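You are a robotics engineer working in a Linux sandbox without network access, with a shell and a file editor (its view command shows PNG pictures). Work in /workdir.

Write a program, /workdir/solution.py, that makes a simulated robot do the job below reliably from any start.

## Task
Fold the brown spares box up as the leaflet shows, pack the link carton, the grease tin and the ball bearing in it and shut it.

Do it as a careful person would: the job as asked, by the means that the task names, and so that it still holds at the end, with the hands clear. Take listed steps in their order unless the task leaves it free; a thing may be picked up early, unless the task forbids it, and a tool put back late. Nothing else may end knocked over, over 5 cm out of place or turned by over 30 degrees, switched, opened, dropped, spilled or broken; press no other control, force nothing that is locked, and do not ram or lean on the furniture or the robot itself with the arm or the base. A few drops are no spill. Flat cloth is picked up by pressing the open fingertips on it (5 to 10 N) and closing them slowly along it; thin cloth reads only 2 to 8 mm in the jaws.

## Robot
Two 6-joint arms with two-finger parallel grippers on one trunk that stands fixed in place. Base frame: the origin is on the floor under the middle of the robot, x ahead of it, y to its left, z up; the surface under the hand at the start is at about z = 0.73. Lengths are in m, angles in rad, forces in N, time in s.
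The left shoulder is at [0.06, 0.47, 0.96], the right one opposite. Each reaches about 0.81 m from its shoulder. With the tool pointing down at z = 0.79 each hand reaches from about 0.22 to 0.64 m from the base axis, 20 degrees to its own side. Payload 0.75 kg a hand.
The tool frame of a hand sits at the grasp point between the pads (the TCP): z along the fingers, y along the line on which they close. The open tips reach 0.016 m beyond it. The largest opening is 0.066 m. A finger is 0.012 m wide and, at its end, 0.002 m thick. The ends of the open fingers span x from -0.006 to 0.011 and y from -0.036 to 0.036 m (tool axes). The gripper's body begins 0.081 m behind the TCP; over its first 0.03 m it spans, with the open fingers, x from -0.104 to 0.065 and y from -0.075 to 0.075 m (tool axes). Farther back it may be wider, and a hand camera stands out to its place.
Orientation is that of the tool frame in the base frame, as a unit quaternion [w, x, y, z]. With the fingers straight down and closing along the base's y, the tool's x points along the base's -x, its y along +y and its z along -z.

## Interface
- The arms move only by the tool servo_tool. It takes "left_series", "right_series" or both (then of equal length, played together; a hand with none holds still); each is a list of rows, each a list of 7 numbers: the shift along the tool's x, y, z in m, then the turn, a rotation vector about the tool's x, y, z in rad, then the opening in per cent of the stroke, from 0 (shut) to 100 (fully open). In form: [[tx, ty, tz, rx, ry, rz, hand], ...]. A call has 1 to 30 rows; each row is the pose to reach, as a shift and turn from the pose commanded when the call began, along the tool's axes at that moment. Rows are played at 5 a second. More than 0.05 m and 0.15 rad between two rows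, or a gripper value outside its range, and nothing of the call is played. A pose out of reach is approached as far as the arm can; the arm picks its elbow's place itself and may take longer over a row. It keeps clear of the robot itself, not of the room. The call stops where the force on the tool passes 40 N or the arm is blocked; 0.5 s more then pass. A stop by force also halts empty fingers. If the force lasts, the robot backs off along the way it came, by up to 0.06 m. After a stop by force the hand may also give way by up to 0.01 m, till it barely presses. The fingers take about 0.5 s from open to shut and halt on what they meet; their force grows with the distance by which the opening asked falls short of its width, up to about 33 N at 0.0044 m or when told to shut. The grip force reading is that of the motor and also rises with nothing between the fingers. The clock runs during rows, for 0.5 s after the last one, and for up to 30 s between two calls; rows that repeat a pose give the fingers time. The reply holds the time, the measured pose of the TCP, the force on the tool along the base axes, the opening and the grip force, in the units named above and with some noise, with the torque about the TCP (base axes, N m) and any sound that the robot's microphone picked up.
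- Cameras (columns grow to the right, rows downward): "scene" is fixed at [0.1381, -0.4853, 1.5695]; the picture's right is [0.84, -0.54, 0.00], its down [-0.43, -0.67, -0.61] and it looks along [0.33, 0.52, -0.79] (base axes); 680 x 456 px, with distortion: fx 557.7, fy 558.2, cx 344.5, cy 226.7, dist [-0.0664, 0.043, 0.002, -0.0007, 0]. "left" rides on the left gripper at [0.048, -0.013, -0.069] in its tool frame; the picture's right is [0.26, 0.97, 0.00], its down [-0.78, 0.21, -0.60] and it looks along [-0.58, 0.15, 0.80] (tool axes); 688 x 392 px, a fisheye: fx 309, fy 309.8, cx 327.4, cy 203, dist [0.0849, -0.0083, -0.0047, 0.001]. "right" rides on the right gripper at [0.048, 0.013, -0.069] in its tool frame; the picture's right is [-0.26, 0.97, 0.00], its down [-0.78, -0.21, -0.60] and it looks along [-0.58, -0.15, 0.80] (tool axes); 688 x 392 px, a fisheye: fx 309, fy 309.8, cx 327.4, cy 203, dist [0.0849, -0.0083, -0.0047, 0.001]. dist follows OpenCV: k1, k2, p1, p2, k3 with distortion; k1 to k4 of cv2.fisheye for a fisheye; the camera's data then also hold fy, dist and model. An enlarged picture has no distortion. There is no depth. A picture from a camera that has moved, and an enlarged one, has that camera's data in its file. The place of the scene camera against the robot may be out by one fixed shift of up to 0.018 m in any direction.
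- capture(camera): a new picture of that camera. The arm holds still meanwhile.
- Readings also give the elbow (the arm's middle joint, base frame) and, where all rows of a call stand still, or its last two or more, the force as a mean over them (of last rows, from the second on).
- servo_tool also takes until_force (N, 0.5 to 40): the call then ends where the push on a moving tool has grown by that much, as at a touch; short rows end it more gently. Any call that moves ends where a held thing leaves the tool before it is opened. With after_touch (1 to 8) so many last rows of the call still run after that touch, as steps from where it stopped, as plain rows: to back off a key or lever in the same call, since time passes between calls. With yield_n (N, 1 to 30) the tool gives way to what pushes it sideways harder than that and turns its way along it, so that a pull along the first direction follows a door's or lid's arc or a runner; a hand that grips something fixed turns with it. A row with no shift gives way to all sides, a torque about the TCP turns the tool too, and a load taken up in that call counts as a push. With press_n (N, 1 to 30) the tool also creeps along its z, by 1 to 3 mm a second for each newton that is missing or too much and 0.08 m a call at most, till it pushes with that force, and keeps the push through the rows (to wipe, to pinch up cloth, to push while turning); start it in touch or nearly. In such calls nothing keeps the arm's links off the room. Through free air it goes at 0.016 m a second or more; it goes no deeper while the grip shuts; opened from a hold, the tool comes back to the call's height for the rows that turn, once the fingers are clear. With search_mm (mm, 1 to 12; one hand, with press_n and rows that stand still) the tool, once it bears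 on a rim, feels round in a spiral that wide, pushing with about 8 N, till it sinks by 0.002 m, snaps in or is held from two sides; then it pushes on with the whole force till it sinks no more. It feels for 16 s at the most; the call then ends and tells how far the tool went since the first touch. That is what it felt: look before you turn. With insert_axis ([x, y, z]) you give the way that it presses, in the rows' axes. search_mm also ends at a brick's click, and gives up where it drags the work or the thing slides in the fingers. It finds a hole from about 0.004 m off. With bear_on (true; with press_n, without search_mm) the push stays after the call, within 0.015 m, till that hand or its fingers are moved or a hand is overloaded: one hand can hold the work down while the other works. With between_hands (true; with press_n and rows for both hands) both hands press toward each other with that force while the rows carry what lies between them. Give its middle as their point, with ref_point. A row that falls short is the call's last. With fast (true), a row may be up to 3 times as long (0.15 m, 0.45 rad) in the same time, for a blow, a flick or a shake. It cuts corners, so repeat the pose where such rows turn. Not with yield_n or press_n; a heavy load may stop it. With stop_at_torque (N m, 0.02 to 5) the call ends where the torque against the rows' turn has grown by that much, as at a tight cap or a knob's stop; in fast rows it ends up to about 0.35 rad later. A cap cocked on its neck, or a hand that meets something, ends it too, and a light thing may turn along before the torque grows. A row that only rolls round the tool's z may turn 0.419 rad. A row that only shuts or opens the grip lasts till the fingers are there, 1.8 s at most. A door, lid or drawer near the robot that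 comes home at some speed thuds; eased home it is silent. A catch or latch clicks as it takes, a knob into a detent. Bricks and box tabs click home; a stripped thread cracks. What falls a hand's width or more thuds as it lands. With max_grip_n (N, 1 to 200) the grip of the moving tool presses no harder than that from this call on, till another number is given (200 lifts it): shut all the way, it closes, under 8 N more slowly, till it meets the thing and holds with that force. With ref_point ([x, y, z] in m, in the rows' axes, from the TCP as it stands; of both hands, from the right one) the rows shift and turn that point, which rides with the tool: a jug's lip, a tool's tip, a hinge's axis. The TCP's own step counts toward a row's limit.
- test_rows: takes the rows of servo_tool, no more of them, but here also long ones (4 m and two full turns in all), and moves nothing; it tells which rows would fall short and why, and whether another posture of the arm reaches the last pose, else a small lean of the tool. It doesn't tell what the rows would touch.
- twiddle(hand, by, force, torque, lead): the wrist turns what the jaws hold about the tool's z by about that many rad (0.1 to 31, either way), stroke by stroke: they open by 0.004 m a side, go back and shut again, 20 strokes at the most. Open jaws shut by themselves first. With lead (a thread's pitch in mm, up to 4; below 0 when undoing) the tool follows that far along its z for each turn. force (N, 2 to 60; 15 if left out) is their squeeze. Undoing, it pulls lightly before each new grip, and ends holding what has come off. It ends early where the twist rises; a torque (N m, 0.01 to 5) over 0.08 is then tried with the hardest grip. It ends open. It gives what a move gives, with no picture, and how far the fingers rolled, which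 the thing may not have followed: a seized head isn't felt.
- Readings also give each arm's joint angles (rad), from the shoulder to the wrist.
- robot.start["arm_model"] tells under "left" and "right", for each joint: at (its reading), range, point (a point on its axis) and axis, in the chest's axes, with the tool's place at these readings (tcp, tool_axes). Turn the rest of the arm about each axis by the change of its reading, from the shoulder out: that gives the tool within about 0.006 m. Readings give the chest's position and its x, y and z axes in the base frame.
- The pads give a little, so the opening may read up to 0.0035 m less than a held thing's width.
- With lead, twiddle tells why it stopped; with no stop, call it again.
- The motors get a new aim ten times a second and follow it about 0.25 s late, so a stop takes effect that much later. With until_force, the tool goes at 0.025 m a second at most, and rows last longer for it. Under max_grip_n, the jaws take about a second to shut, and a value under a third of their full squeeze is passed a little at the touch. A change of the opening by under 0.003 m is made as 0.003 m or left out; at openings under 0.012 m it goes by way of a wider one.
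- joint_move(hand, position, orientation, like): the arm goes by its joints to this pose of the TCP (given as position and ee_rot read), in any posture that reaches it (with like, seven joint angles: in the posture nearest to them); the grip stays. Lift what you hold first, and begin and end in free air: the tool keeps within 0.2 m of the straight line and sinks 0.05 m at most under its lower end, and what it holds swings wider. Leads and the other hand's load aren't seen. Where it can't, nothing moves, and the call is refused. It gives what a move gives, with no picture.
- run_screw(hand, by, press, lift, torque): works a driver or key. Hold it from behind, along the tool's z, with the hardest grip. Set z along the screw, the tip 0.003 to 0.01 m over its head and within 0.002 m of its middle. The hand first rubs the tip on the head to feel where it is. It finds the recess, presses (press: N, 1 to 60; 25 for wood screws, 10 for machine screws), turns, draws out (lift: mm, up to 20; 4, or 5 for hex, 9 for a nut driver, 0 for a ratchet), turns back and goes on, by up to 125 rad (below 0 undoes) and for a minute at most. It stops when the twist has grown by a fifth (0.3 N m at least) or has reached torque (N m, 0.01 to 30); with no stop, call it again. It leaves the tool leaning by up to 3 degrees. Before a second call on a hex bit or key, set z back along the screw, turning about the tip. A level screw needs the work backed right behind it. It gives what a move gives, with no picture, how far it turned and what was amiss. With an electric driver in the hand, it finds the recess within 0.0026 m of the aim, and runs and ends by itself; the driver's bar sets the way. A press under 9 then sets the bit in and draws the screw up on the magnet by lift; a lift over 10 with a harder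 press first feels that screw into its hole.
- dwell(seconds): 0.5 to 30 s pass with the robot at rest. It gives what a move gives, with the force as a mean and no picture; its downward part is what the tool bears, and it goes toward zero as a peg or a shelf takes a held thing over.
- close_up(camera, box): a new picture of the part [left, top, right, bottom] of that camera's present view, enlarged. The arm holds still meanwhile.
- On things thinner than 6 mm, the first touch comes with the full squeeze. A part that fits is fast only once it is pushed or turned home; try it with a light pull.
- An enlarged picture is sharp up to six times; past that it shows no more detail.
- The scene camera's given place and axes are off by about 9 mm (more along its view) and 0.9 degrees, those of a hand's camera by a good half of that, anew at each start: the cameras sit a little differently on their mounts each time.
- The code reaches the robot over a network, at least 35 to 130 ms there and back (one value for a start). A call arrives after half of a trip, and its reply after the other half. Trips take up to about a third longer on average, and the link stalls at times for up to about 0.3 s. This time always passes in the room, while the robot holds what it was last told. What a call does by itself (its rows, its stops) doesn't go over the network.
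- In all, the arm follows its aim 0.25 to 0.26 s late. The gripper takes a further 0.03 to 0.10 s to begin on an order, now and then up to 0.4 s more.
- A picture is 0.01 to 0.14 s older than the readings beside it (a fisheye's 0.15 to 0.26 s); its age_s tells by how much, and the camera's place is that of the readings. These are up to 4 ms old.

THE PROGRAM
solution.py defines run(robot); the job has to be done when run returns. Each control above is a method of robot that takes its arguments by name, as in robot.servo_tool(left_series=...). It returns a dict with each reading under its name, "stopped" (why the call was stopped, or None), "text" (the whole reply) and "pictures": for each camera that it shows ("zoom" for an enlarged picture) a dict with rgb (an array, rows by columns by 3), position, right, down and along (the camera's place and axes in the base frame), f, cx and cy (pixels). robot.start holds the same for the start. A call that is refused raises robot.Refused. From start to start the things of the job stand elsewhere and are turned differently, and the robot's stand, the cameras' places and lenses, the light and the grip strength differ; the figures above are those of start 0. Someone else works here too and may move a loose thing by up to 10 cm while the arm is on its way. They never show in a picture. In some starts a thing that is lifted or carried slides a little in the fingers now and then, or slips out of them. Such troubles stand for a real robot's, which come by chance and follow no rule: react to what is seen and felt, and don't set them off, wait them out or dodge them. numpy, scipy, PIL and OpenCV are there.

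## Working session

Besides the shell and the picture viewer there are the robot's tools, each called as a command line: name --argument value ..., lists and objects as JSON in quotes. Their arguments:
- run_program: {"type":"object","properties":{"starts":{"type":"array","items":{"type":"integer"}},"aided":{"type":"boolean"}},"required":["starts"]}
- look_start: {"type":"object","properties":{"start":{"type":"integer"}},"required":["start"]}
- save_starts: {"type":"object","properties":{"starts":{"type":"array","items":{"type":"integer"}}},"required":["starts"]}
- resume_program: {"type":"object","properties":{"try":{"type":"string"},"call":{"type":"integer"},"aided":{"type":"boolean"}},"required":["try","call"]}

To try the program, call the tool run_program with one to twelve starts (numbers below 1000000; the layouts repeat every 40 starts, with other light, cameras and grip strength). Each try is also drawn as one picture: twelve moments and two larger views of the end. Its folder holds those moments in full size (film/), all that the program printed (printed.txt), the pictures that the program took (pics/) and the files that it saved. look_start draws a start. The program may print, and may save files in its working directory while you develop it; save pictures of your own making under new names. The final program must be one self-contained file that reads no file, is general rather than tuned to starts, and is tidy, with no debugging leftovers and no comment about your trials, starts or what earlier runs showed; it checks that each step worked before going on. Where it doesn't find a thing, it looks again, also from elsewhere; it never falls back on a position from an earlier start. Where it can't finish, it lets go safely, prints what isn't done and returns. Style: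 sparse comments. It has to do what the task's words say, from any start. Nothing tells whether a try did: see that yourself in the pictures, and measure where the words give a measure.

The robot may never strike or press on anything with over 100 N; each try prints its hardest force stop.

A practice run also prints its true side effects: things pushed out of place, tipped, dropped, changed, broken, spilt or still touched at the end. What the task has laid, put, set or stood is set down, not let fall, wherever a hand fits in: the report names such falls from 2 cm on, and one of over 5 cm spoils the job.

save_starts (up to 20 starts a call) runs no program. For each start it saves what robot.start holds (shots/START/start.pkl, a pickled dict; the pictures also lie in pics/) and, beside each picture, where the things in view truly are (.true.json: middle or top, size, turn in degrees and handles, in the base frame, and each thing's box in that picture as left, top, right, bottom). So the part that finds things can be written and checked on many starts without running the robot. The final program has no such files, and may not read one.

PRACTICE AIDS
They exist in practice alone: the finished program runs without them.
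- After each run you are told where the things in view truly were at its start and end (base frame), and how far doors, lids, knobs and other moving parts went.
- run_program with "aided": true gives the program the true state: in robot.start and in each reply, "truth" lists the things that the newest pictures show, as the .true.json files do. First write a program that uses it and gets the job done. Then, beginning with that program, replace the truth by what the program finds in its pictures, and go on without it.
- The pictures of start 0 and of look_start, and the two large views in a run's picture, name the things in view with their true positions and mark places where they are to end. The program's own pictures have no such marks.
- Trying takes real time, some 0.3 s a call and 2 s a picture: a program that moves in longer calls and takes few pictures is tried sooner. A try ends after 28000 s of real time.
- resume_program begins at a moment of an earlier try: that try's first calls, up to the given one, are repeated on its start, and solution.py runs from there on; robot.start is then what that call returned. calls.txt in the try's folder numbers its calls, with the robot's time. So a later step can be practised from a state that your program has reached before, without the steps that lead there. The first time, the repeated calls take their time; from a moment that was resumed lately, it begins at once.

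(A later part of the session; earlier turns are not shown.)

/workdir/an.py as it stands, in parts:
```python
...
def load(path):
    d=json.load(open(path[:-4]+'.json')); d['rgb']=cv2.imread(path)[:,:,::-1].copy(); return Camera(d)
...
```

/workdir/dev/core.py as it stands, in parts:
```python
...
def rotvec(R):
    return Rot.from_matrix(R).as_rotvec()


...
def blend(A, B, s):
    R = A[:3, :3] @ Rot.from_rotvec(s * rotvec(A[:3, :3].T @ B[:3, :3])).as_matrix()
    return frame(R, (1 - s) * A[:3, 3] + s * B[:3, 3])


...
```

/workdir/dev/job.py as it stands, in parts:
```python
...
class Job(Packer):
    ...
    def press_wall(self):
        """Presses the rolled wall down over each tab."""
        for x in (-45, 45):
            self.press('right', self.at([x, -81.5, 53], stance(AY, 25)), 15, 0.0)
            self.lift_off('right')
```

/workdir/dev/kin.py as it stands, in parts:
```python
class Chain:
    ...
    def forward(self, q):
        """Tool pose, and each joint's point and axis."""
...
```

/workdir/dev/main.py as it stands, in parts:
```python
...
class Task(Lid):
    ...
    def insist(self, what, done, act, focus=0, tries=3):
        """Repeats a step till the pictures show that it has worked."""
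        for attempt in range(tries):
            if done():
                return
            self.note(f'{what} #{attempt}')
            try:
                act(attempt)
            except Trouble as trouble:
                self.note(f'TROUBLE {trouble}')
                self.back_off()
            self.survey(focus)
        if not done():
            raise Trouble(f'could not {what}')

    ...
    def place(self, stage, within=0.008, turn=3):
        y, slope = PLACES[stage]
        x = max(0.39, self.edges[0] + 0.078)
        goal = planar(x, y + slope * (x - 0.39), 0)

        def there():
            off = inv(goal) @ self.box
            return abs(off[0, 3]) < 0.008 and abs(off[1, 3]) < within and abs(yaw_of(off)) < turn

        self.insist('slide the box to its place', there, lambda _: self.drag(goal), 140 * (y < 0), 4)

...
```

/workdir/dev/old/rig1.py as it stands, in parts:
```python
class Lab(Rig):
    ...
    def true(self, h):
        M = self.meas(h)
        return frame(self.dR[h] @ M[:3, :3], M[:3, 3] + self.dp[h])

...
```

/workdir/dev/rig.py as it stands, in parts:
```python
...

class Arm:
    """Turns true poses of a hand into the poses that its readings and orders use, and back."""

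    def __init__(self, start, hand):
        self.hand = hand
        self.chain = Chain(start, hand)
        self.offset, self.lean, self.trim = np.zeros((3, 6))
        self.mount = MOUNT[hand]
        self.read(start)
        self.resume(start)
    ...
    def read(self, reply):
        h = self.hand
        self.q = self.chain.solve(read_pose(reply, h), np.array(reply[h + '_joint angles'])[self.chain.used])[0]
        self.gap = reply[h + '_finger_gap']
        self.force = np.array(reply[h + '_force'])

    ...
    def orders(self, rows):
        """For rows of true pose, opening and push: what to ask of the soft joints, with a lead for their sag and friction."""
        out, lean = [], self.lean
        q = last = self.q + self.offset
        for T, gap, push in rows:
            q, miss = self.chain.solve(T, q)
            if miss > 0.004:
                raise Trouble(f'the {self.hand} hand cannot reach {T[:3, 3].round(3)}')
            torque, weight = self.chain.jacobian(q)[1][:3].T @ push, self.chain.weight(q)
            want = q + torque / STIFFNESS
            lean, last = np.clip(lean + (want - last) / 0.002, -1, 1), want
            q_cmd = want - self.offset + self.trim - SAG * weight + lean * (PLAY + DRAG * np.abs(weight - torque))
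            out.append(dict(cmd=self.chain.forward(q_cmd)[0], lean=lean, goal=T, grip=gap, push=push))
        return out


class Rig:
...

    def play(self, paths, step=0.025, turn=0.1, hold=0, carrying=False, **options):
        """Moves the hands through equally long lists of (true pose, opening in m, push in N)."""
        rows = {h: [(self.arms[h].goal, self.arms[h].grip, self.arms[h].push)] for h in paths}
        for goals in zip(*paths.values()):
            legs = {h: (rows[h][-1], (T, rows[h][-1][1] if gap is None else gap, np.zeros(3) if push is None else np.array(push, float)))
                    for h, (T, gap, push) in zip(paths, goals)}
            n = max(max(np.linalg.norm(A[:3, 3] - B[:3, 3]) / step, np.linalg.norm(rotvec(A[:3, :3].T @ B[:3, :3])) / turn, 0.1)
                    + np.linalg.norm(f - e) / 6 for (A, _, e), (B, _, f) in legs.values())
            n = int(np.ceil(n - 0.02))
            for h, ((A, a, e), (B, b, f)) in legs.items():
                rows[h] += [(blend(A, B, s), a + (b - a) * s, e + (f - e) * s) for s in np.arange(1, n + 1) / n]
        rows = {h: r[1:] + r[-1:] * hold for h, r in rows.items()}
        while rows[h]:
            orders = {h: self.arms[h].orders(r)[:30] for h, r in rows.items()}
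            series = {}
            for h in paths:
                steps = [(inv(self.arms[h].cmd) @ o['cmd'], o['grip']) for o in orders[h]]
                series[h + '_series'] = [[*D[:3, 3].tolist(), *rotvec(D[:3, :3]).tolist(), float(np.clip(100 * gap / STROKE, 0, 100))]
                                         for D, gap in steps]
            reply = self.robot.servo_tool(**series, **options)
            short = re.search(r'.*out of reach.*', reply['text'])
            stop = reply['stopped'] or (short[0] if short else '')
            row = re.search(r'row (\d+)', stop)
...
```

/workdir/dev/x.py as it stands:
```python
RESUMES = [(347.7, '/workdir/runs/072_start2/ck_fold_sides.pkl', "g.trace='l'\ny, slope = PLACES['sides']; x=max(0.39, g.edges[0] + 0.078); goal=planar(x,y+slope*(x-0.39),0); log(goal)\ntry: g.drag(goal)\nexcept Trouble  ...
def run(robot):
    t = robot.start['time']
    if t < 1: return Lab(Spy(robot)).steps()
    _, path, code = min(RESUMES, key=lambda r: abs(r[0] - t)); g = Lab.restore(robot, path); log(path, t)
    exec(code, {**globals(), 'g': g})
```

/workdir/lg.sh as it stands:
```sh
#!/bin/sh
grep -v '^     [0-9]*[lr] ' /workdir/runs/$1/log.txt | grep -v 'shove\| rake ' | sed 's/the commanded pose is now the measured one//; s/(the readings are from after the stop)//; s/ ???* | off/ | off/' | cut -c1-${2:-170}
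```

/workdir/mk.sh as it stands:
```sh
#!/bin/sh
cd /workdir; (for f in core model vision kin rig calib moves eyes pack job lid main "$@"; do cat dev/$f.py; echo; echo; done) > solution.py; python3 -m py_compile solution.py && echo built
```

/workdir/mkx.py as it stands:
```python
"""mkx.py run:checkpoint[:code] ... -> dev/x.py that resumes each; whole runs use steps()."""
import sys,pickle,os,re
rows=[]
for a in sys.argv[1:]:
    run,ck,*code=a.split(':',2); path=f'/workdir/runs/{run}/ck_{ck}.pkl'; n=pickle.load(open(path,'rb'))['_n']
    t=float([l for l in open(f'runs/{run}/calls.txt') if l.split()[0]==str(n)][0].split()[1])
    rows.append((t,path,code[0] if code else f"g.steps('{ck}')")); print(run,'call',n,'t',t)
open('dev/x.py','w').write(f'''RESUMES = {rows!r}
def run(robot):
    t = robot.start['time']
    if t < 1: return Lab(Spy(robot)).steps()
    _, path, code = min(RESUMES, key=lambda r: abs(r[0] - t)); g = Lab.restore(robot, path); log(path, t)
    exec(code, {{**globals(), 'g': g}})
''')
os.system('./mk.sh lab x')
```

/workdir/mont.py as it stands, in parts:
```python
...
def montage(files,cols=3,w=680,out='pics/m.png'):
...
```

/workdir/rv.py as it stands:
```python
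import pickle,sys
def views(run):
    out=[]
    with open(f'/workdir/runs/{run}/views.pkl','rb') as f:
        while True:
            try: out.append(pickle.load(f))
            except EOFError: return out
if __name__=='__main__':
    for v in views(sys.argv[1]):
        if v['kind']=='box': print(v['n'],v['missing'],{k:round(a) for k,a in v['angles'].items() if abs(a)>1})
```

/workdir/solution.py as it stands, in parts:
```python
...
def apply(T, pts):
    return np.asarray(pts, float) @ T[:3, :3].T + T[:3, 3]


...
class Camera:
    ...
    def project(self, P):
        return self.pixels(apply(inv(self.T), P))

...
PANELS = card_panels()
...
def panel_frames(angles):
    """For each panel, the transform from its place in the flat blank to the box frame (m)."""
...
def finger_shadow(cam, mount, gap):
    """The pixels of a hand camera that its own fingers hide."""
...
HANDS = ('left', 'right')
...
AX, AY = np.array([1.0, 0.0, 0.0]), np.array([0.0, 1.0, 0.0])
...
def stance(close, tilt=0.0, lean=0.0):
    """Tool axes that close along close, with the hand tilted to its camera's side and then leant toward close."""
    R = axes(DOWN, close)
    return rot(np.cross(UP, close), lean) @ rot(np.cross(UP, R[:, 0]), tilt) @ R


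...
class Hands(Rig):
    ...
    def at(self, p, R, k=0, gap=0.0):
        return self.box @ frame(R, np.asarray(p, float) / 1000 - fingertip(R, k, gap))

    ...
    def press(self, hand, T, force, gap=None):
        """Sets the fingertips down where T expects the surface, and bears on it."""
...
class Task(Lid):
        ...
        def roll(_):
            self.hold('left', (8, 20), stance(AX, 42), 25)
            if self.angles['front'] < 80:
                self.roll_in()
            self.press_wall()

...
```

resume_program --try "072_start2" --call 196 --aided true

```text
start 2: the program ran to its end; ended at 360 s after 8 calls; force stops 0; side effects: none; picture: runs/074_start2/film.png
truly, at the start (base frame, m): brown spares box middle [0.466, 0.181, 0.731], turned 1.0 degrees; link carton middle [0.613, -0.127, 0.739], turned -173.0 degrees; brown spares box inside top [0.466, 0.183, 0.733], turned 1.0 degrees; grease tin middle [0.521, -0.08, 0.739], turned -31.0 degrees; ball bearing middle [0.438, -0.13, 0.739], turned 100.0 degrees; brown spares box back wall middle [0.465, 0.293, 0.731], turned to -0.0 degrees (shut 90.0, open 0.0); brown spares box left back ear middle [0.358, 0.291, 0.731], turned to 0.0 degrees (shut 90.0, open 0.0); brown spares box left side middle [0.359, 0.18, 0.731], turned to -0.0 degrees (shut 90.0, open 0.0); brown spares box right back ear middle [0.571, 0.294, 0.731], turned to 0.0 degrees (shut 90.0, open 0.0); brown spares box right side middle [0.573, 0.182, 0.731], turned to -0.0 degrees (shut 90.0, open 0.0); brown spares box lid middle [0.463, 0.399, 0.731], turned to 0.0 degrees (shut 90.0, open 0.0); brown spares box front wall middle [0.468, 0.069, 0.731], turned to -0.0 degrees (shut 90.0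, open 0.0); brown spares box left lid wing middle [0.367, 0.401, 0.731], turned to 0.0 degrees (shut 90.0, open 0.0); brown spares box left front ear middle [0.361, 0.067, 0.731], turned to -0.0 degrees (shut 90.0, open 0.0); brown spares box wall top middle [0.468, 0.041, 0.731], turned to -0.0 degrees (shut 90.0, open 0.0); brown spares box right lid wing middle [0.56, 0.404, 0.731], turned to 0.0 degrees (shut 90.0, open 0.0)
truly, at the end (base frame, m): brown spares box middle [0.425, 0.136, 0.732], turned 0.0 degrees; link carton middle [0.559, -0.234, 0.739], turned -173.0 degrees; brown spares box inside top [0.425, 0.138, 0.733], turned 0.0 degrees; grease tin middle [0.477, -0.233, 0.739], turned -32.0 degrees; ball bearing middle [0.393, -0.23, 0.739], turned 100.0 degrees; brown spares box lid middle [0.423, 0.354, 0.731], turned to 0.0 degrees (shut 90.0, open 0.0); brown spares box back wall middle [0.424, 0.248, 0.732], turned to -0.0 degrees (shut 90.0, open 0.0); brown spares box left lid wing middle [0.327, 0.357, 0.732], turned to 0.1 degrees (shut 90.0, open 0.0); brown spares box right lid wing middle [0.519, 0.358, 0.732], turned to 0.1 degrees (shut 90.0, open 0.0); brown spares box left back ear middle [0.319, 0.247, 0.741], turned to -0.0 degrees (shut 90.0, open 0.0); brown spares box right back ear middle [0.528, 0.248, 0.742], turned to 0.0 degrees (shut 90.0, open 0.0); brown spares box lid flap middle [0.422, 0.456, 0.732], turned to 0.1 degrees (shut 90.0, open 0.0); brown spares box left side middle [0.32, 0.135, 0.741], turned to 23.3 degrees (shut 90.0, open 0.0); brown spares box right side middle [0.529, 0.137, 0.742], turned to 24.4 degrees (shut 90.0, open 0.0); wheel fork middle [0.374, -0.461, 0.751], turned -87.0 degrees; brown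 spares box front wall middle [0.425, 0.024, 0.732], turned to -0.0 degrees (shut 90.0, open 0.0)
truly, parts that move: brown spares box back wall turns from 90 (shut) to 0 (open) degrees: -0 at the start, -0 to -0 on the way, -0 at the end; brown spares box left back ear turns from 90 (shut) to 0 (open) degrees: 0 at the start, 0 to 0 on the way, -0 at the end; brown spares box left side turns from 90 (shut) to 0 (open) degrees: -0 at the start, -0 to 23.3 on the way, 23.3 at the end; brown spares box right back ear turns from 90 (shut) to 0 (open) degrees: 0 at the start, 0 to 0 on the way, 0 at the end; brown spares box right side turns from 90 (shut) to 0 (open) degrees: -0 at the start, -0 to 24.4 on the way, 24.4 at the end; brown spares box lid turns from 90 (shut) to 0 (open) degrees: 0 at the start, 0 to 0 on the way, 0 at the end; brown spares box front wall turns from 90 (shut) to 0 (open) degrees: -0 at the start, -0 to 0.4 on the way, -0 at the end; brown spares box left lid wing turns from 90 (shut) to 0 (open) degrees: 0 at the start, 0 to 0.1 on the way, 0.1 at the end
```

```bash
cd /workdir; cat runs/074_start2/log.txt | cut -c1-350; cat runs/074_start2/calls.txt | tail -12
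```

```text
/workdir/runs/072_start2/ck_fold_sides.pkl 347.7
[[1.    0.    0.    0.43 ]
 [0.    1.    0.    0.138]
 [0.    0.    1.    0.73 ]
 [0.    0.    0.    1.   ]]
     197l -33.1,173.3,27.7 / 32.9,173.3,27.8 g66.0/0 F1,0,2 d-0,-2,-0 r-0.1,0.0,-0.0
     198l -33.7,175.7,9.9 / 32.3,175.5,9.7 g66.0/0 F-1,-0,1 d-1,1,-0 r0.2,0.2,0.1
     199l -32.3,175.7,4.0 / 33.0,175.7,3.7 g65.3/0 F-5,2,12 d0,1,3 r0.2,0.2,-0.1
     200l -31.8,175.5,3.6 / 33.5,175.5,3.7 g65.3/0 F4,-3,15 d0,-0,-0 r-0.1,0.2,0.1
     201l -25.7,121.9,3.5 / 40.3,121.7,3.6 g66.0/0 F-2,6,17 d-1,-3,-0 r0.0,0.0,0.1
[201 358s]     shove miss [1. 3.] F [-2.4  6.4 17. ]
     202l -29.3,174.8,12.9 / 36.7,174.8,13.5 g66.0/0 F3,-0,-3 d3,-1,2 r-0.4,-0.0,0.2
     203l -34.2,184.3,39.7 / 31.8,184.4,39.4 g66.0/0 F1,-1,-1 d-2,1,-1 r0.4,0.2,-0.1
[204 360s]   peek after tip [ -1.2 184.3  39.5] F [ 1.2 -0.9 -1.4] gap 66 |  ???? | off -0 2 -0.7
193 343.9 s capture
194 343.9 s capture
195 347.6 s servo_tool
196 347.7 s close_up
197 351.9 s servo_tool
198 352.7 s servo_tool
199 353.9 s servo_tool
200 355.5 s servo_tool
201 357.5 s servo_tool
202 359.1 s servo_tool
203 360.2 s servo_tool
204 360.3 s close_up
```

```bash
cd /workdir; python3 -c "
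from mont import *
montage(['runs/072_start2/v0196_zoom.png','runs/072_start2/v0204_zoom.png','runs/072_start2/v0209_left.png','runs/072_start2/v0210_right.png'],2,600)"; cat runs/072_start2/printed.txt | tail -5; grep -c . runs/072_start2/calls.txt; head -3 runs/072_start2/calls.txt
```

```text
done 799 1466
799
1 2.9 s servo_tool
2 3.7 s joint_move
3 4.5 s joint_move
```

View /workdir/pics/m.png

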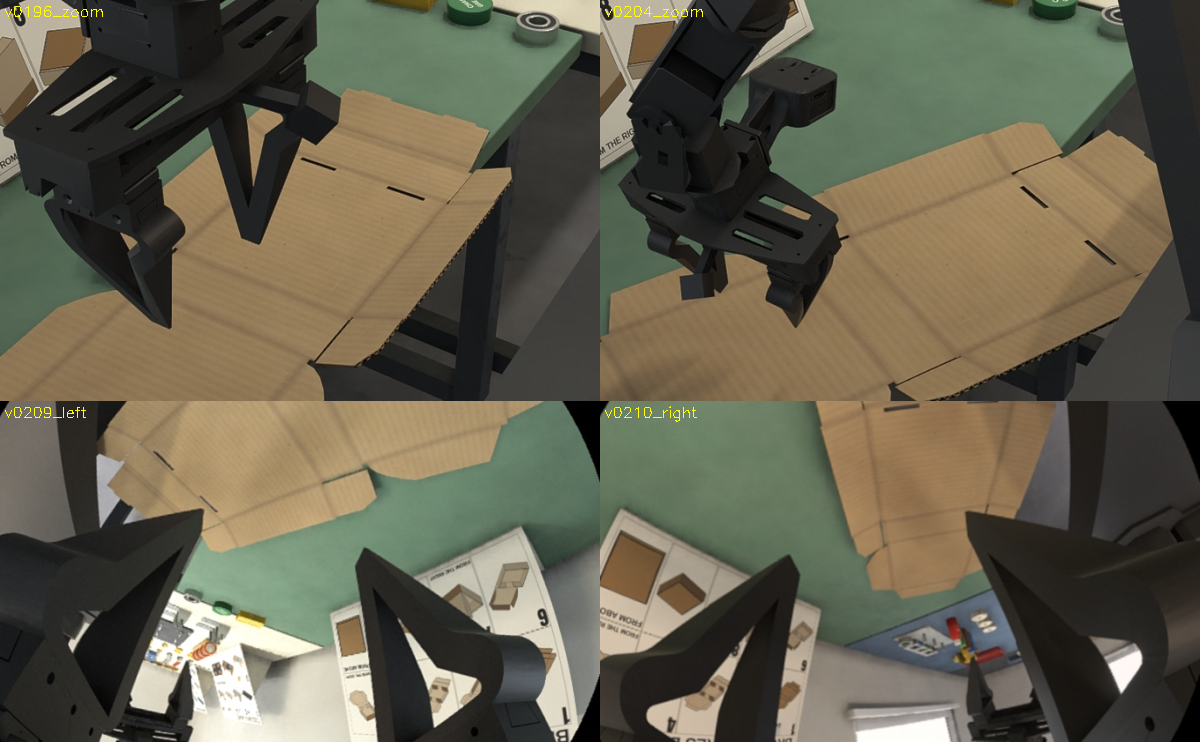

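```bash
cd /workdir; python3 - <<'E'
s=open('dev/rig.py').read()
old=s[s.index("    def play(self"):s.index("            series = {}")]
new='''    def play(self, paths, step=0.025, turn=0.1, hold=0, carrying=False, **options):
        """Moves the hands through equally long lists of (true pose, opening in m, push in N)."""
        rows = {}
        for h, path in paths.items():
            rows[h] = [(self.arms[h].goal, self.arms[h].grip, self.arms[h].push)]
            for T, gap, push in path:
                rows[h].append((T, rows[h][-1][1] if gap is None else gap, np.zeros(3) if push is None else np.array(push, float)))
        sizes = [[max(stride(A, B, step, turn), 0.1) + np.linalg.norm(f - e) / 6 for (A, _, e), (B, _, f) in zip(r, r[1:])] for r in rows.values()]
        rows = {h: subdivide(r, np.max(sizes, 0)) + r[-1:] * hold for h, r in rows.items()}
        while rows[h]:
            sizes = np.max([[o['size'] for o in self.arms[h].orders(r)] for h, r in rows.items()], 0)
            rows = {h: subdivide([(self.arms[h].goal, self.arms[h].grip, self.arms[h].push)] + r, sizes) for h, r in rows.items()}
            orders = {h: self.arms[h].orders(r[:30]) for h, r in rows.items()}
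'''
s=s.replace(old,new)
s=s.replace('''class Arm:
''','''def stride(A, B, step, turn):
    return max(np.linalg.norm(A[:3, 3] - B[:3, 3]) / step, np.linalg.norm(rotvec(A[:3, :3].T @ B[:3, :3])) / turn)


def subdivide(rows, sizes):
    counts = np.maximum(np.ceil(sizes - 0.02), 1)
    return [(blend(A, B, s), a + (b - a) * s, e + (f - e) * s)
            for (A, a, e), (B, b, f), n in zip(rows, rows[1:], counts) for s in np.arange(1, n + 1) / n]


class Arm:
''')
s=s.replace("""        out, lean = [], self.lean
""","""        out, lean, cmd = [], self.lean, self.cmd
""").replace("""            lean, last = np.clip(lean + (want - last) / 0.002, -1, 1), want
""","""            lean = np.clip(lean + (want - last) / 0.002, -1, 1)
""").replace("""            out.append(dict(cmd=self.chain.forward(q_cmd)[0], lean=lean, goal=T, grip=gap, push=push))
""","""            before, cmd = cmd, self.chain.forward(q_cmd)[0]
            size = max(stride(before, cmd, 0.047, 0.142), np.abs(want - last).max() / 0.17)
            out.append(dict(cmd=cmd, lean=lean, goal=T, grip=gap, push=push, size=size))
            last = want
""")
open('dev/rig.py','w').write(s)
s=open('dev/main.py').read()
s=s.replace("x = max(0.39, self.edges[0] + 0.078)","x = max(0.408, self.edges[0] + 0.078)").replace("except Trouble as trouble:","except (Trouble, self.robot.Refused) as trouble:")
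open('dev/main.py','w').write(s)
E
sed -n '/def orders/,/return out/p' dev/rig.py; ./mk.sh lab x;  python3 t9.py 072_start33 fold_ears "g.hold('right', (0, -56), stance(-AX, 43), 18); g.fold_ear('left','bear-')" "range(225,226)" 2>&1 | tail -12 | cut -c1-150
```

```text
    def orders(self, rows):
        """For rows of true pose, opening and push: what to ask of the soft joints, with a lead for their sag and friction."""
        out, lean, cmd = [], self.lean, self.cmd
        q = last = self.q + self.offset
        for T, gap, push in rows:
            q, miss = self.chain.solve(T, q)
            if miss > 0.004:
                raise Trouble(f'the {self.hand} hand cannot reach {T[:3, 3].round(3)}')
            torque, weight = self.chain.jacobian(q)[1][:3].T @ push, self.chain.weight(q)
            want = q + torque / STIFFNESS
            lean = np.clip(lean + (want - last) / 0.002, -1, 1)
            q_cmd = want - self.offset + self.trim - SAG * weight + lean * (PLAY + DRAG * np.abs(weight - torque))
            before, cmd = cmd, self.chain.forward(q_cmd)[0]
            size = max(stride(before, cmd, 0.047, 0.142), np.abs(want - last).max() / 0.17)
            out.append(dict(cmd=cmd, lean=lean, goal=T, grip=gap, push=push, size=size))
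            last = want
        return out
built
225 left 12 [0.262 0.33  0.874] [ 0.358 -0.241  2.559  0.479  0.715 -1.241]
225 left 13 [0.266 0.31  0.866] [ 0.403 -0.174  2.545  0.571  0.658 -1.4  ]
225 left 14 [0.268 0.3   0.861] [ 0.425 -0.139  2.537  0.622  0.632 -1.487]
225 left 15 [0.268 0.291 0.856] [ 0.446 -0.103  2.531  0.675  0.61  -1.577]
225 left 16 [0.268 0.282 0.85 ] [ 0.466 -0.066  2.523  0.731  0.591 -1.671]
225 left 17 [0.268 0.273 0.845] [ 0.486 -0.028  2.513  0.788  0.575 -1.766]
225 left 18 [0.262 0.275 0.828] [ 0.486  0.02   2.54   0.867  0.535 -1.856]
225 left 19 [0.263 0.274 0.816] [ 0.486  0.071  2.548  0.961  0.499 -1.961]
225 left 20 [0.263 0.273 0.803] [ 0.486  0.123  2.554  1.069  0.469 -2.081]
225 left 21 [0.264 0.272 0.791] [ 0.486  0.178  2.558  1.193  0.444 -2.215]
225 left 22 [0.264 0.271 0.778] [ 0.486  0.234  2.559  1.328  0.427 -2.361]
225 left 23 [0.269 0.269 0.767] [ 0.485  0.291  2.55   1.47   0.418 -2.513]
```

```bash
cd /workdir; python3 - <<'E'
import json,glob
for i in range(40):
    L={}
    for f in glob.glob(f'shots/{i}/pics/*.true.json'):
        d=json.load(open(f)); d=d if isinstance(d,list) else d.get('things',d)
        for t in d: L[t['name']]=t
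    if i==0: print(list(L))
    print(i,[(n,t.get('centre'),t.get('size'),t.get('yaw')) for n,t in L.items() if 'leaf' in n or 'instr' in n or 'sheet' in n])
E
```

```text
['brown spares box', 'link carton', 'brown spares box inside', 'grease tin', 'ball bearing', 'brown spares box inner wall', 'brown spares box left side', 'wheel fork', 'brown spares box wall top', 'brown spares box left front ear', 'brown spares box left back ear', 'brown spares box front wall', 'brown spares box back wall', 'brown spares box right front ear', 'brown spares box right side']
0 []
1 []
2 []
3 [('box leaflet', [0.656, 0.04, 0.873], [0.42, 0.145, 0.287], -89.0)]
4 [('box leaflet', [0.657, 0.095, 0.873], [0.42, 0.145, 0.287], -90.0)]
5 []
6 []
7 []
8 []
9 [('box leaflet', [0.649, 0.143, 0.873], [0.42, 0.145, 0.287], -93.0)]
10 []
11 []
12 []
13 []
14 []
15 []
16 [('box leaflet', [0.659, 0.18, 0.873], [0.42, 0.145, 0.287], -90.0)]
17 [('box leaflet', [0.649, 0.153, 0.873], [0.42, 0.145, 0.287], -89.0)]
18 []
19 [('box leaflet', [0.651, 0.069, 0.873], [0.42, 0.145, 0.287], -91.0)]
20 [('box leaflet', [0.659, 0.18, 0.873], [0.42, 0.145, 0.287], -90.0)]
21 []
22 []
23 []
24 []
25 []
26 []
27 [('box leaflet', [0.648, 0.16, 0.873], [0.42, 0.145, 0.287], -88.0)]
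28 []
29 []
30 []
31 [('box leaflet', [0.658, 0.182, 0.873], [0.42, 0.145, 0.287], -91.0)]
32 []
33 []
34 [('box leaflet', [0.648, 0.157, 0.873], [0.42, 0.145, 0.287], -87.0)]
35 []
36 []
37 []
38 []
39 []
```

View /workdir/runs/072_start25/film.png

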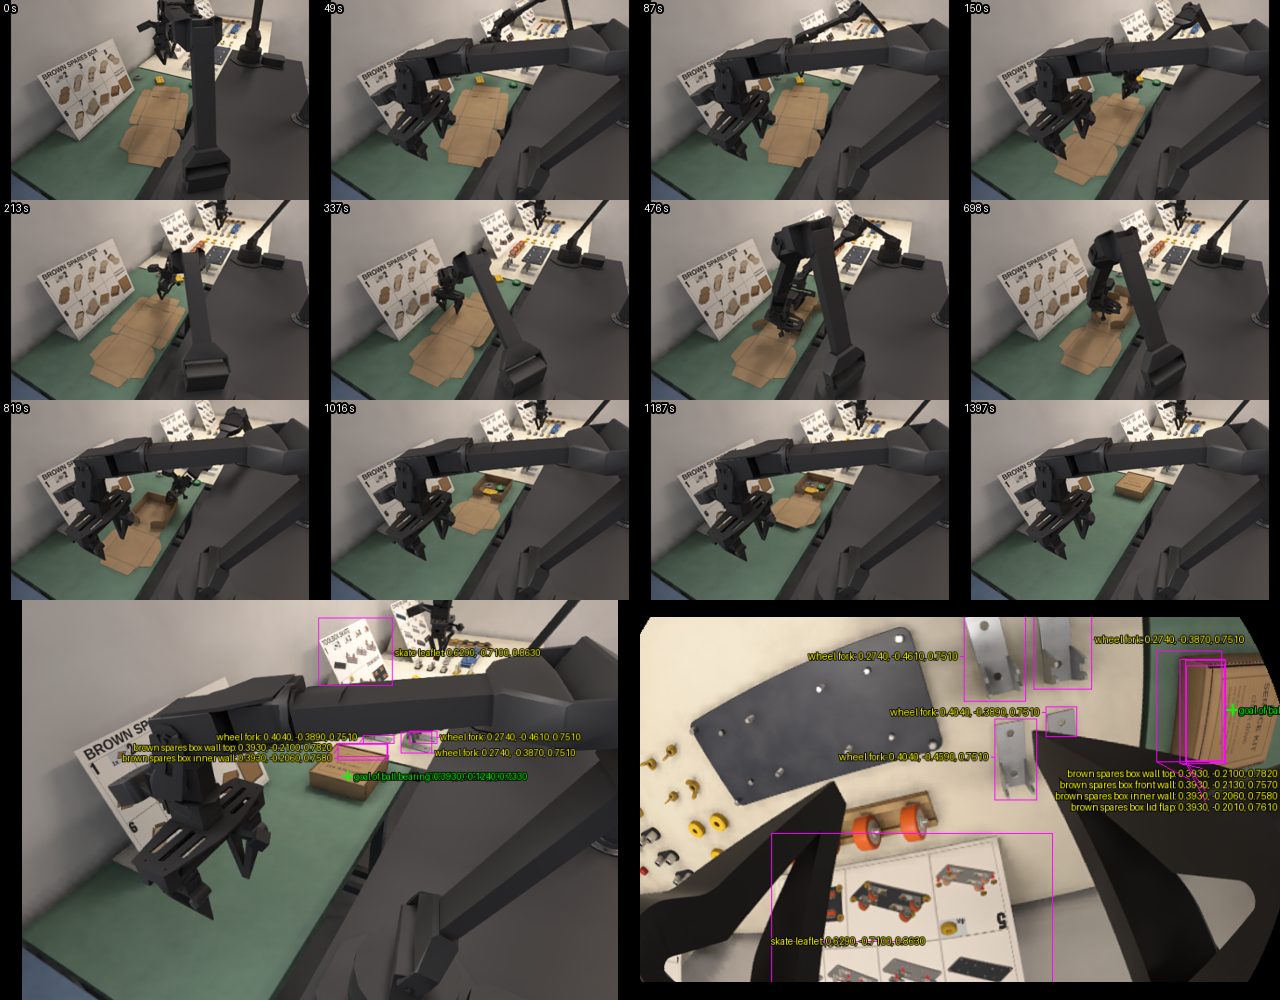

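```bash
cd /workdir; for r in 072_start25 072_start38 072_start2; do echo == $r; ./lg.sh $r 190 | sed -n '/roll the inner wall in #0/,/checkpoint crease_ears/p'; ./lg.sh $r 190 | sed -n '/checkpoint crease_ears/,$p' | grep -o 'top=[0-9]*\|inner=[0-9]*' | tr '\n' ' '; done; cat runs/047_start12/printed.txt | tail -22 | cut -c1-200
```

```text
== 072_start25
[393 734s] roll the inner wall in #0
[403 753s]   peek (87, 163) tip [-26.1 -48.1  69. ] F [-2.7 -8.8  3.7] gap 56 | fear+=102 fear-=102 front=92 inner=20 top=46 | off 1 -1 0.6
[407 758s]   peek (89, 215) tip [-22.5 -48.1  47.5] F [ -8.6 -19.8  22.7] gap 41 | fear+=98 fear-=98 inner=78 side+=82 side-=82 top=26 | off 1 -1 0.6
  TEXT 409 stopped in row 3 (right hand): the held thing left the tool; 
[412 763s]   peek (90, 270) tip [-21.1 -78.1  19.8] F [-2.  -9.7  0.8] gap 10 | fear+=90 fear-=90 front=90 inner=108 side+=88 side-=88 top=70 | off 1 -1 0.7
[423 779s]   peek out tip [-44.6 -50.   83.1] F [ 1.  -0.3 -1. ] gap 25 | inner=102 top=77 | off 1 -1 0.7
  TEXT 430 heard: click, click
[447 812s]   look (0.394 0.108 2) | inner=98 top=81  | off 1 -2 0.6
[447 812s] === checkpoint crease_ears
inner=100 top=79 == 072_start38
[364 687s] roll the inner wall in #0
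[374 707s]   peek (87, 163) tip [-23.8 -50.4  69.5] F [ -2.3 -10.    3.8] gap 56 | fear+=103 fear-=102 front=92 inner=21 side+=80 top=46 | off 2 -3 0.9
[378 711s]   peek (89, 215) tip [-21.6 -50.9  47.4] F [ -9.  -19.7  22.6] gap 40 | fear+=97 fear-=97 inner=80 side+=82 side-=82 top=25 | off 2 -3 0.7
  TEXT 379 stopped in row 4 (right hand): the held thing left the tool; 
  TEXT 381 stopped in row 3 (right hand): the held thing left the tool; 
[384 718s]   peek (90, 270) tip [-18.6 -75.2  22.5] F [ -3.2 -11.7  -0.6] gap 14 | fear+=91 fear-=91 front=90 inner=94 side+=88 side-=88 top=74 | off 2 -3 0.7
  TEXT 390 heard: click, click
[393 731s]   peek out tip [-42.8 -58.1  89.8] F [ 3.1  6.5 -0.6] gap 25 | inner=101 top=78 | off 2 -2 0.3
[417 765s]   look (0.396 0.109 2) |  ? | off 2 -3 0.3
[417 765s] roll the inner wall in #1
[441 807s]   look (0.398 0.107 2) | inner=99 top=80 ? | off 2 -2 0.3
[441 807s] === checkpoint crease_ears
inner=101 top=78 == 072_start2
[461 844s] roll the inner wall in #0
[471 863s]   peek (87, 163) tip [-27.2 -48.   68.3] F [-2.7 -8.1  4.7] gap 56 | fear+=102 fear-=102 front=92 inner=23 top=45 | off 1 -1 0.1
[475 867s]   peek (89, 215) tip [-23.2 -47.7  47.2] F [ -8.8 -15.7  22.1] gap 40 | fear+=97 fear-=97 inner=81 side+=82 side-=82 top=24 | off 1 -1 0.3
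  TEXT 477 stopped in row 3 (right hand): the held thing left the tool; 
[480 872s]   peek (90, 270) tip [-23.4 -73.   20.8] F [-2.9 -9.1 -0.1] gap 14 | fear+=90 fear-=90 front=90 inner=96 side+=88 side-=88 top=74 | off 1 -1 0.2
[491 888s]   peek out tip [-48.1 -51.1  82.3] F [ 0.4 -0.5 -1. ] gap 25 | inner=103 top=76 | off 1 -1 0.1
  TEXT 499 heard: click, click
[516 922s]   look (0.428 0.079 -2) | inner=98 top=81 ? | off 2 -1 0.2
[516 922s] === checkpoint crease_ears
inner=100 top=79     got = runpy.run_path("solution.py")["run"](Robot())
  File "solution.py", line 1035, in run
    g.lift_off('left'); g.park('right', 'left')
                        ~~~~~~^^^^^^^^^^^^^^^^^
  File "solution.py", line 745, in park
    self.travel(hand, PARK[hand], STROKE, 0.16)
    ~~~~~~~~~~~^^^^^^^^^^^^^^^^^^^^^^^^^^^^^^^^
  File "solution.py", line 741, in travel
    self.move(hand, (up, None, None), (over, gap, None), (T, gap, None), step=0.03, free=True)
    ~~~~~~~~~^^^^^^^^^^^^^^^^^^^^^^^^^^^^^^^^^^^^^^^^^^^^^^^^^^^^^^^^^^^^^^^^^^^^^^^^^^^^^^^^^
  File "solution.py", line 549, in move
    self.play({hand: [g if isinstance(g, tuple) else (g, gap, push) for g in goals]}, **options)
    ~~~~~~~~~^^^^^^^^^^^^^^^^^^^^^^^^^^^^^^^^^^^^^^^^^^^^^^^^^^^^^^^^^^^^^^^^^^^^^^^^^^^^^^^^^^^
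  File "solution.py", line 1013, in play
    try: super().play(paths, **kw)
         ~~~~~~~~~~~~^^^^^^^^^^^^^
  File "solution.py", line 526, in play
    orders = {h: self.arms[h].orders(r)[:30] for h, r in rows.items()}
                 ~~~~~~~~~~~~~~~~~~~^^^
  File "solution.py", line 476, in orders
    raise Trouble(f'the {self.hand} hand cannot reach {T[:3, 3].round(3)}')
<run_path>.Trouble: the right hand cannot reach [0.418 0.033 1.   ]
```

```bash
cd /workdir; python3 mkx.py "072_start38:crease_ears:
g.hold('left', (8, 20), stance(AX, 42), 25)
for x,y,f in ((-45,-80,15),(45,-80,15),(0,-80,24),(0,-79,24),(0,-80,30)):
    g.press('right', g.at([x, y, 53], stance(AY, 25)), f, 0.0); g.peek(f'pressed {x} {y} {f}','right',0,0.2,(0,-80,40)); log('      ',g.true_angles['top'],g.true_angles['inner'],g.true_angles['front'])
    g.lift_off('right'); g.peek('up','right',0,0.2,(0,-80,40)); log('      ',g.true_angles['top'],g.true_angles['inner'],g.true_angles['front'])"
```

```text
built
072_start38 call 441 t 807.4
```

resume_program --try "072_start38" --call 441 --aided true

```text
start 38: the program ran to its end; ended at 864 s after 47 calls; force stops 0; side effects: spares box is still touched; picture: runs/075_start38/film.png
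truly, at the start (base frame, m): brown spares box middle [0.39, 0.077, 0.731], turned -17.0 degrees; link carton middle [0.622, -0.21, 0.739], turned 101.0 degrees; brown spares box inside top [0.39, 0.079, 0.733], turned -17.0 degrees; grease tin middle [0.537, -0.167, 0.739], turned 36.0 degrees; ball bearing middle [0.392, -0.169, 0.739], turned -128.0 degrees; brown spares box left side middle [0.287, 0.108, 0.731], turned to -0.0 degrees (shut 90.0, open 0.0); brown spares box left back ear middle [0.32, 0.215, 0.731], turned to 0.0 degrees (shut 90.0, open 0.0); brown spares box back wall middle [0.422, 0.184, 0.731], turned to -0.0 degrees (shut 90.0, open 0.0); brown spares box left front ear middle [0.255, 0.0, 0.731], turned to -0.0 degrees (shut 90.0, open 0.0); brown spares box front wall middle [0.357, -0.03, 0.731], turned to -0.0 degrees (shut 90.0, open 0.0); brown spares box wall top middle [0.349, -0.057, 0.731], turned to -0.0 degrees (shut 90.0, open 0.0); brown spares box right side middle [0.492, 0.047, 0.731], turned to 0.0 degrees (shut 90.0, open 0.0); brown spares box inner wall middle [0.341, -0.084, 0.731], turned to 0.0 degrees (shut 90.0, open 0.0); brown spares box right back ear middle [0.524, 0.153, 0.731], turned to 0.0 degrees (shut 90.0, open 0.0); wheel fork middle [0.274, -0.511, 0.751], turned -87.0 degrees; brown spares box right front ear middle [0.459, -0.061, 0.731], turned to -0.0 degrees (shut 90.0, open 0.0)
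truly, at the end (base frame, m): brown spares box middle [0.395, 0.111, 0.731], turned 3.0 degrees; link carton middle [0.533, -0.234, 0.739], turned 102.0 degrees; brown spares box inside top [0.395, 0.112, 0.733], turned 3.0 degrees; grease tin middle [0.415, -0.237, 0.739], turned 35.0 degrees; ball bearing middle [0.3, -0.235, 0.739], turned -128.0 degrees; brown spares box wall top middle [0.399, 0.027, 0.782], turned to 90.4 degrees (shut 90.0, open 0.0); brown spares box inner wall middle [0.399, 0.031, 0.757], turned to 88.8 degrees (shut 90.0, open 0.0); brown spares box front wall middle [0.4, 0.024, 0.757], turned to 89.4 degrees (shut 90.0, open 0.0); brown spares box left front ear middle [0.347, 0.025, 0.757], turned to 89.6 degrees (shut 90.0, open 0.0); brown spares box right side middle [0.477, 0.115, 0.757], turned to 89.2 degrees (shut 90.0, open 0.0); brown spares box right back ear middle [0.446, 0.207, 0.757], turned to 68.1 degrees (shut 90.0, open 0.0); brown spares box back wall middle [0.39, 0.222, 0.731], turned to 0.0 degrees (shut 90.0, open 0.0); brown spares box right front ear middle [0.452, 0.03, 0.757], turned to 89.6 degrees (shut 90.0, open 0.0); brown spares box left back ear middle [0.334, 0.202, 0.757], turned to 66.9 degrees (shut 90.0, open 0.0); brown spares box left side middle [0.313, 0.107, 0.757], turned to 89.2 degrees (shut 90.0, open 0.0); brown spares box lid middle [0.384, 0.329, 0.731], turned to -0.0 degrees (shut 90.0, open 0.0)
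truly, parts that move: brown spares box left side turns from 90 (shut) to 0 (open) degrees: -0 at the start, -0 to 157 on the way, 89.2 at the end; brown spares box left back ear turns from 90 (shut) to 0 (open) degrees: 0 at the start, -66 to 129.9 on the way, 66.9 at the end; brown spares box back wall turns from 90 (shut) to 0 (open) degrees: -0 at the start, -0 to 0.2 on the way, 0 at the end; brown spares box left front ear turns from 90 (shut) to 0 (open) degrees: -0 at the start, -66.1 to 139.4 on the way, 89.6 at the end; brown spares box front wall turns from 90 (shut) to 0 (open) degrees: -0 at the start, -0.7 to 92.2 on the way, 89.4 at the end; brown spares box wall top turns from 90 (shut) to 0 (open) degrees: -0 at the start, -0 to 93.9 on the way, 90.4 at the end; brown spares box right side turns from 90 (shut) to 0 (open) degrees: 0 at the start, 0 to 159 on the way, 89.2 at the end; brown spares box inner wall turns from 90 (shut) to 0 (open) degrees: 0 at the start, 0 to 118.9 on the way, 88.8 at the end
```

```bash
cd /workdir; ./lg.sh 075_start38 200
```

```text
/workdir/runs/072_start38/ck_crease_ears.pkl 807.4
[454 828s]   peek pressed -45 -80 15 tip [-48.  -78.5  48.8] F [1.1 0.4 9.1] gap 0 |  | off 1 -2 0.2
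       80.5 98.6 89.5
[456 830s]   peek up tip [-47.2 -76.4  74.2] F [ 0.8  2.1 -2.4] gap 0 |  | off 1 -2 0.2
       80.5 98.6 89.5
[461 836s]   peek pressed 45 -80 15 tip [ 44.8 -79.8  51.5] F [ 0.2 -0.5 13.7] gap 0 |  | off 1 -2 0.2
       80.5 98.6 89.5
[463 837s]   peek up tip [ 45.4 -79.3  73. ] F [ 0.7  0.8 -1.9] gap 0 |  | off 1 -2 0.2
       80.5 98.6 89.5
[468 843s]   peek pressed 0 -80 24 tip [  1.3 -79.8  50.9] F [ 2.1  1.5 22.2] gap 0 | inner=94 top=86 | off 1 -2 0.3
       85.6 94.0 89.5
[470 845s]   peek up tip [  2.1 -79.5  70.5] F [ 0.2  0.3 -1.1] gap 0 |  | off 1 -2 0.3
       85.9 93.2 89.4
[477 852s]   peek pressed 0 -79 24 tip [ -2.1 -77.7  46.4] F [ 5.1  8.8 19.6] gap 0 |  | off 1 -2 0.4
       86.2 93.2 89.5
[479 854s]   peek up tip [ -1.1 -77.8  67.7] F [ 0.4 -0.2 -2.3] gap 0 |  | off 1 -2 0.4
       86.3 92.9 89.4
[486 862s]   peek pressed 0 -80 30 tip [ -1.  -80.3  50.3] F [ 3.5  4.  26.3] gap 0 | inner=90 top=90 | off 1 -2 0.5
       89.8 89.7 89.5
[488 864s]   peek up tip [ -2.2 -77.9  74. ] F [ 0.8  2.9 -1.5] gap 0 |  | off 1 -2 0.5
       90.4 88.8 89.4
```

```bash
cd /workdir; python3 - <<'E'
s=open('dev/job.py').read()
s=s.replace('''        """Presses the rolled wall down over each tab."""
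        for x in (-45, 45):
            self.press('right', self.at([x, -81.5, 53], stance(AY, 25)), 15, 0.0)
''','''        """Presses the rolled wall down over each tab, and then square."""
        for x, force in ((-45, 15), (45, 15), (0, 29)):
            self.press('right', self.at([x, -81, 53], stance(AY, 25)), force, 0.0)
''')
open('dev/job.py','w').write(s)
E
cat > vd.py <<'E'
"""vision data helpers"""
import sys,pickle,os,glob
_cwd=os.getcwd(); os.chdir('/tmp'); sys.path.insert(0,'/workdir')
import solution as S
from solution import *
os.chdir(_cwd)
from rv import views
from mont import montage
def cam_of(run,meta):
    p=pickle.load(open(f'/workdir/runs/{run}/{meta[0]}.pkl','rb')); p['rgb']=cv2.imread(f'/workdir/runs/{run}/{meta[0]}.png')[:,:,::-1].copy()
    c=Camera(p); c.T=meta[1]; c.hidden=finger_shadow(c,meta[2],meta[3]) if len(meta)>2 else np.zeros(c.rgb.shape[:2],bool)
    return c
def wire(cam,box,angles,col=(0,0,255),z=2,im=None):
    if im is None: im=cv2.resize(cam.rgb[:,:,::-1],None,fx=z,fy=z,interpolation=cv2.INTER_CUBIC)
    F=panel_frames(angles)
    for n,p in PANELS.items():
        V=np.array(p[3],float); t=np.linspace(0,1,8)[:,None,None]
        Q=(V*(1-t)+np.roll(V,-1,0)*t).transpose(1,0,2).reshape(-1,2)
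        uv=cam.project(apply(box@F[n],np.c_[Q,np.full(len(Q),1.5)]/1000))
        cv2.polylines(im,[(((uv+.5)*z-.5)*16).astype(np.int32)],True,col,1,cv2.LINE_AA,4)
    return im
E
./mk.sh lab x; python3 rv.py 072_start25 | cut -c1-200
python3 - <<'E'
from vd import *
run='072_start25'; V=[v for v in views(run) if v['kind']=='box']
ims=[]
for i in (4,8,11,13):
    v=V[i]
    for h in HANDS: ims.append(cam_of(run,v['cams'][h]).rgb[:,:,::-1].copy())
montage(ims,2,688)
E
```

```text
built
102 ['side+'] {}
125 ['side+'] {}
143 [] {'inner': 16}
161 [] {'inner': 16, 'side-': 20}
184 ['side+'] {'inner': 16, 'side-': 20}
203 [] {'inner': 16, 'side-': 20, 'side+': 19}
223 [] {'inner': 16, 'fear-': -38, 'bear-': -38, 'side-': 93, 'side+': 19}
244 [] {'inner': 16, 'fear-': -38, 'fear+': -38, 'bear+': -38, 'bear-': -38, 'side-': 93, 'side+': 92}
268 [] {'inner': 16, 'fear-': -38, 'fear+': -38, 'bear+': 73, 'bear-': 67, 'side-': 82, 'side+': 86}
292 ['side+'] {'inner': 16, 'fear-': -38, 'fear+': -38, 'bear+': 73, 'bear-': 67, 'side-': 82, 'side+': 86}
315 [] {'inner': 16, 'fear-': 71, 'fear+': 70, 'bear+': 73, 'bear-': 67, 'side-': 75, 'side+': 81}
336 [] {'inner': 16, 'fear-': 71, 'fear+': 70, 'bear+': 73, 'bear-': 67, 'side-': 92, 'side+': 92}
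355 [] {'inner': 20, 'top': 48, 'fear-': 71, 'fear+': 70, 'bear+': 73, 'bear-': 67, 'side-': 92, 'side+': 92}
370 [] {'inner': 20, 'top': 48, 'fear-': 71, 'fear+': 70, 'bear+': 73, 'bear-': 67, 'side-': 92, 'side+': 92}
393 [] {'inner': 14, 'top': 36, 'fear-': 72, 'front': 35, 'fear+': 70, 'bear+': 73, 'bear-': 67, 'side-': 80, 'side+': 79}
447 [] {'inner': 98, 'top': 81, 'fear-': 90, 'front': 90, 'fear+': 90, 'bear+': 73, 'bear-': 67, 'side-': 89, 'side+': 89}
471 [] {'inner': 99, 'top': 80, 'fear-': 90, 'front': 90, 'fear+': 90, 'bear+': 92, 'bear-': 90, 'side-': 89, 'side+': 89}
500 [] {'inner': 100, 'top': 79, 'fear-': 90, 'front': 90, 'fear+': 90, 'bear+': 92, 'bear-': 90, 'side-': 89, 'side+': 89}
543 ['wing+'] {'inner': 100, 'top': 79, 'fear-': 90, 'front': 90, 'fear+': 90, 'bear+': 92, 'bear-': 90, 'side-': 89, 'side+': 89}
558 [] {'inner': 100, 'top': 79, 'fear-': 90, 'front': 90, 'fear+': 90, 'bear+': 92, 'bear-': 90, 'side-': 89, 'side+': 89}
572 [] {'inner': 100, 'top': 79, 'fear-': 90, 'front': 90, 'fear+': 90, 'bear+': 92, 'bear-': 90, 'side-': 89, 'side+': 89}
590 [] {'inner': 100, 'top': 79, 'fear-': 90, 'front': 90, 'wing-': 27, 'fear+': 90, 'bear+': 92, 'bear-': 90, 'side-': 89, 'side+': 89}
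609 [] {'inner': 100, 'top': 79, 'fear-': 90, 'front': 90, 'wing+': 8, 'wing-': 27, 'fear+': 90, 'bear+': 92, 'bear-': 90, 'side-': 89, 'side+': 89}
628 [] {'inner': 100, 'top': 79, 'fear-': 90, 'front': 90, 'wing+': 30, 'wing-': 27, 'fear+': 90, 'bear+': 92, 'bear-': 90, 'side-': 89, 'side+': 89}
645 [] {'flap': 26, 'inner': 100, 'top': 79, 'fear-': 90, 'front': 90, 'wing+': 30, 'wing-': 27, 'fear+': 90, 'bear+': 92, 'bear-': 90, 'side-': 89, 'side+': 89}
666 [] {'flap': 26, 'inner': 100, 'top': 79, 'fear-': 90, 'front': 90, 'wing+': 102, 'wing-': 27, 'fear+': 90, 'bear+': 92, 'bear-': 90, 'side-': 89, 'side+': 89}
686 [] {'flap': 26, 'inner': 100, 'top': 79, 'fear-': 90, 'front': 90, 'wing+': 102, 'wing-': 102, 'fear+': 90, 'bear+': 92, 'bear-': 90, 'side-': 89, 'side+': 89}
705 [] {'flap': 65, 'inner': 100, 'top': 79, 'fear-': 90, 'front': 90, 'wing+': 102, 'wing-': 102, 'fear+': 90, 'bear+': 92, 'bear-': 90, 'side-': 89, 'side+': 89}
722 ['back', 'lid', 'wing-', 'wing+'] {'flap': 65, 'inner': 101, 'top': 80, 'fear-': 90, 'lid': 13, 'front': 90, 'wing+': 102, 'wing-': 102, 'fear+': 90, 'bear+': 92, 'bear-': 90, 'side-': 89, 'side+'
731 ['fear-', 'fear+', 'front'] {'flap': 65, 'inner': 100, 'top': 79, 'fear-': 90, 'lid': 63, 'front': 90, 'wing+': 102, 'back': 90, 'wing-': 102, 'fear+': 90, 'bear+': 92, 'bear-': 90, 'side-': 89, '
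753 ['side-', 'side+', 'wing-'] {'flap': 87, 'inner': 100, 'top': 79, 'fear-': 90, 'lid': 92, 'front': 90, 'wing+': 102, 'back': 88, 'wing-': 102, 'fear+': 90, 'bear+': 91, 'bear-': 90, 'side-': 89, '
```

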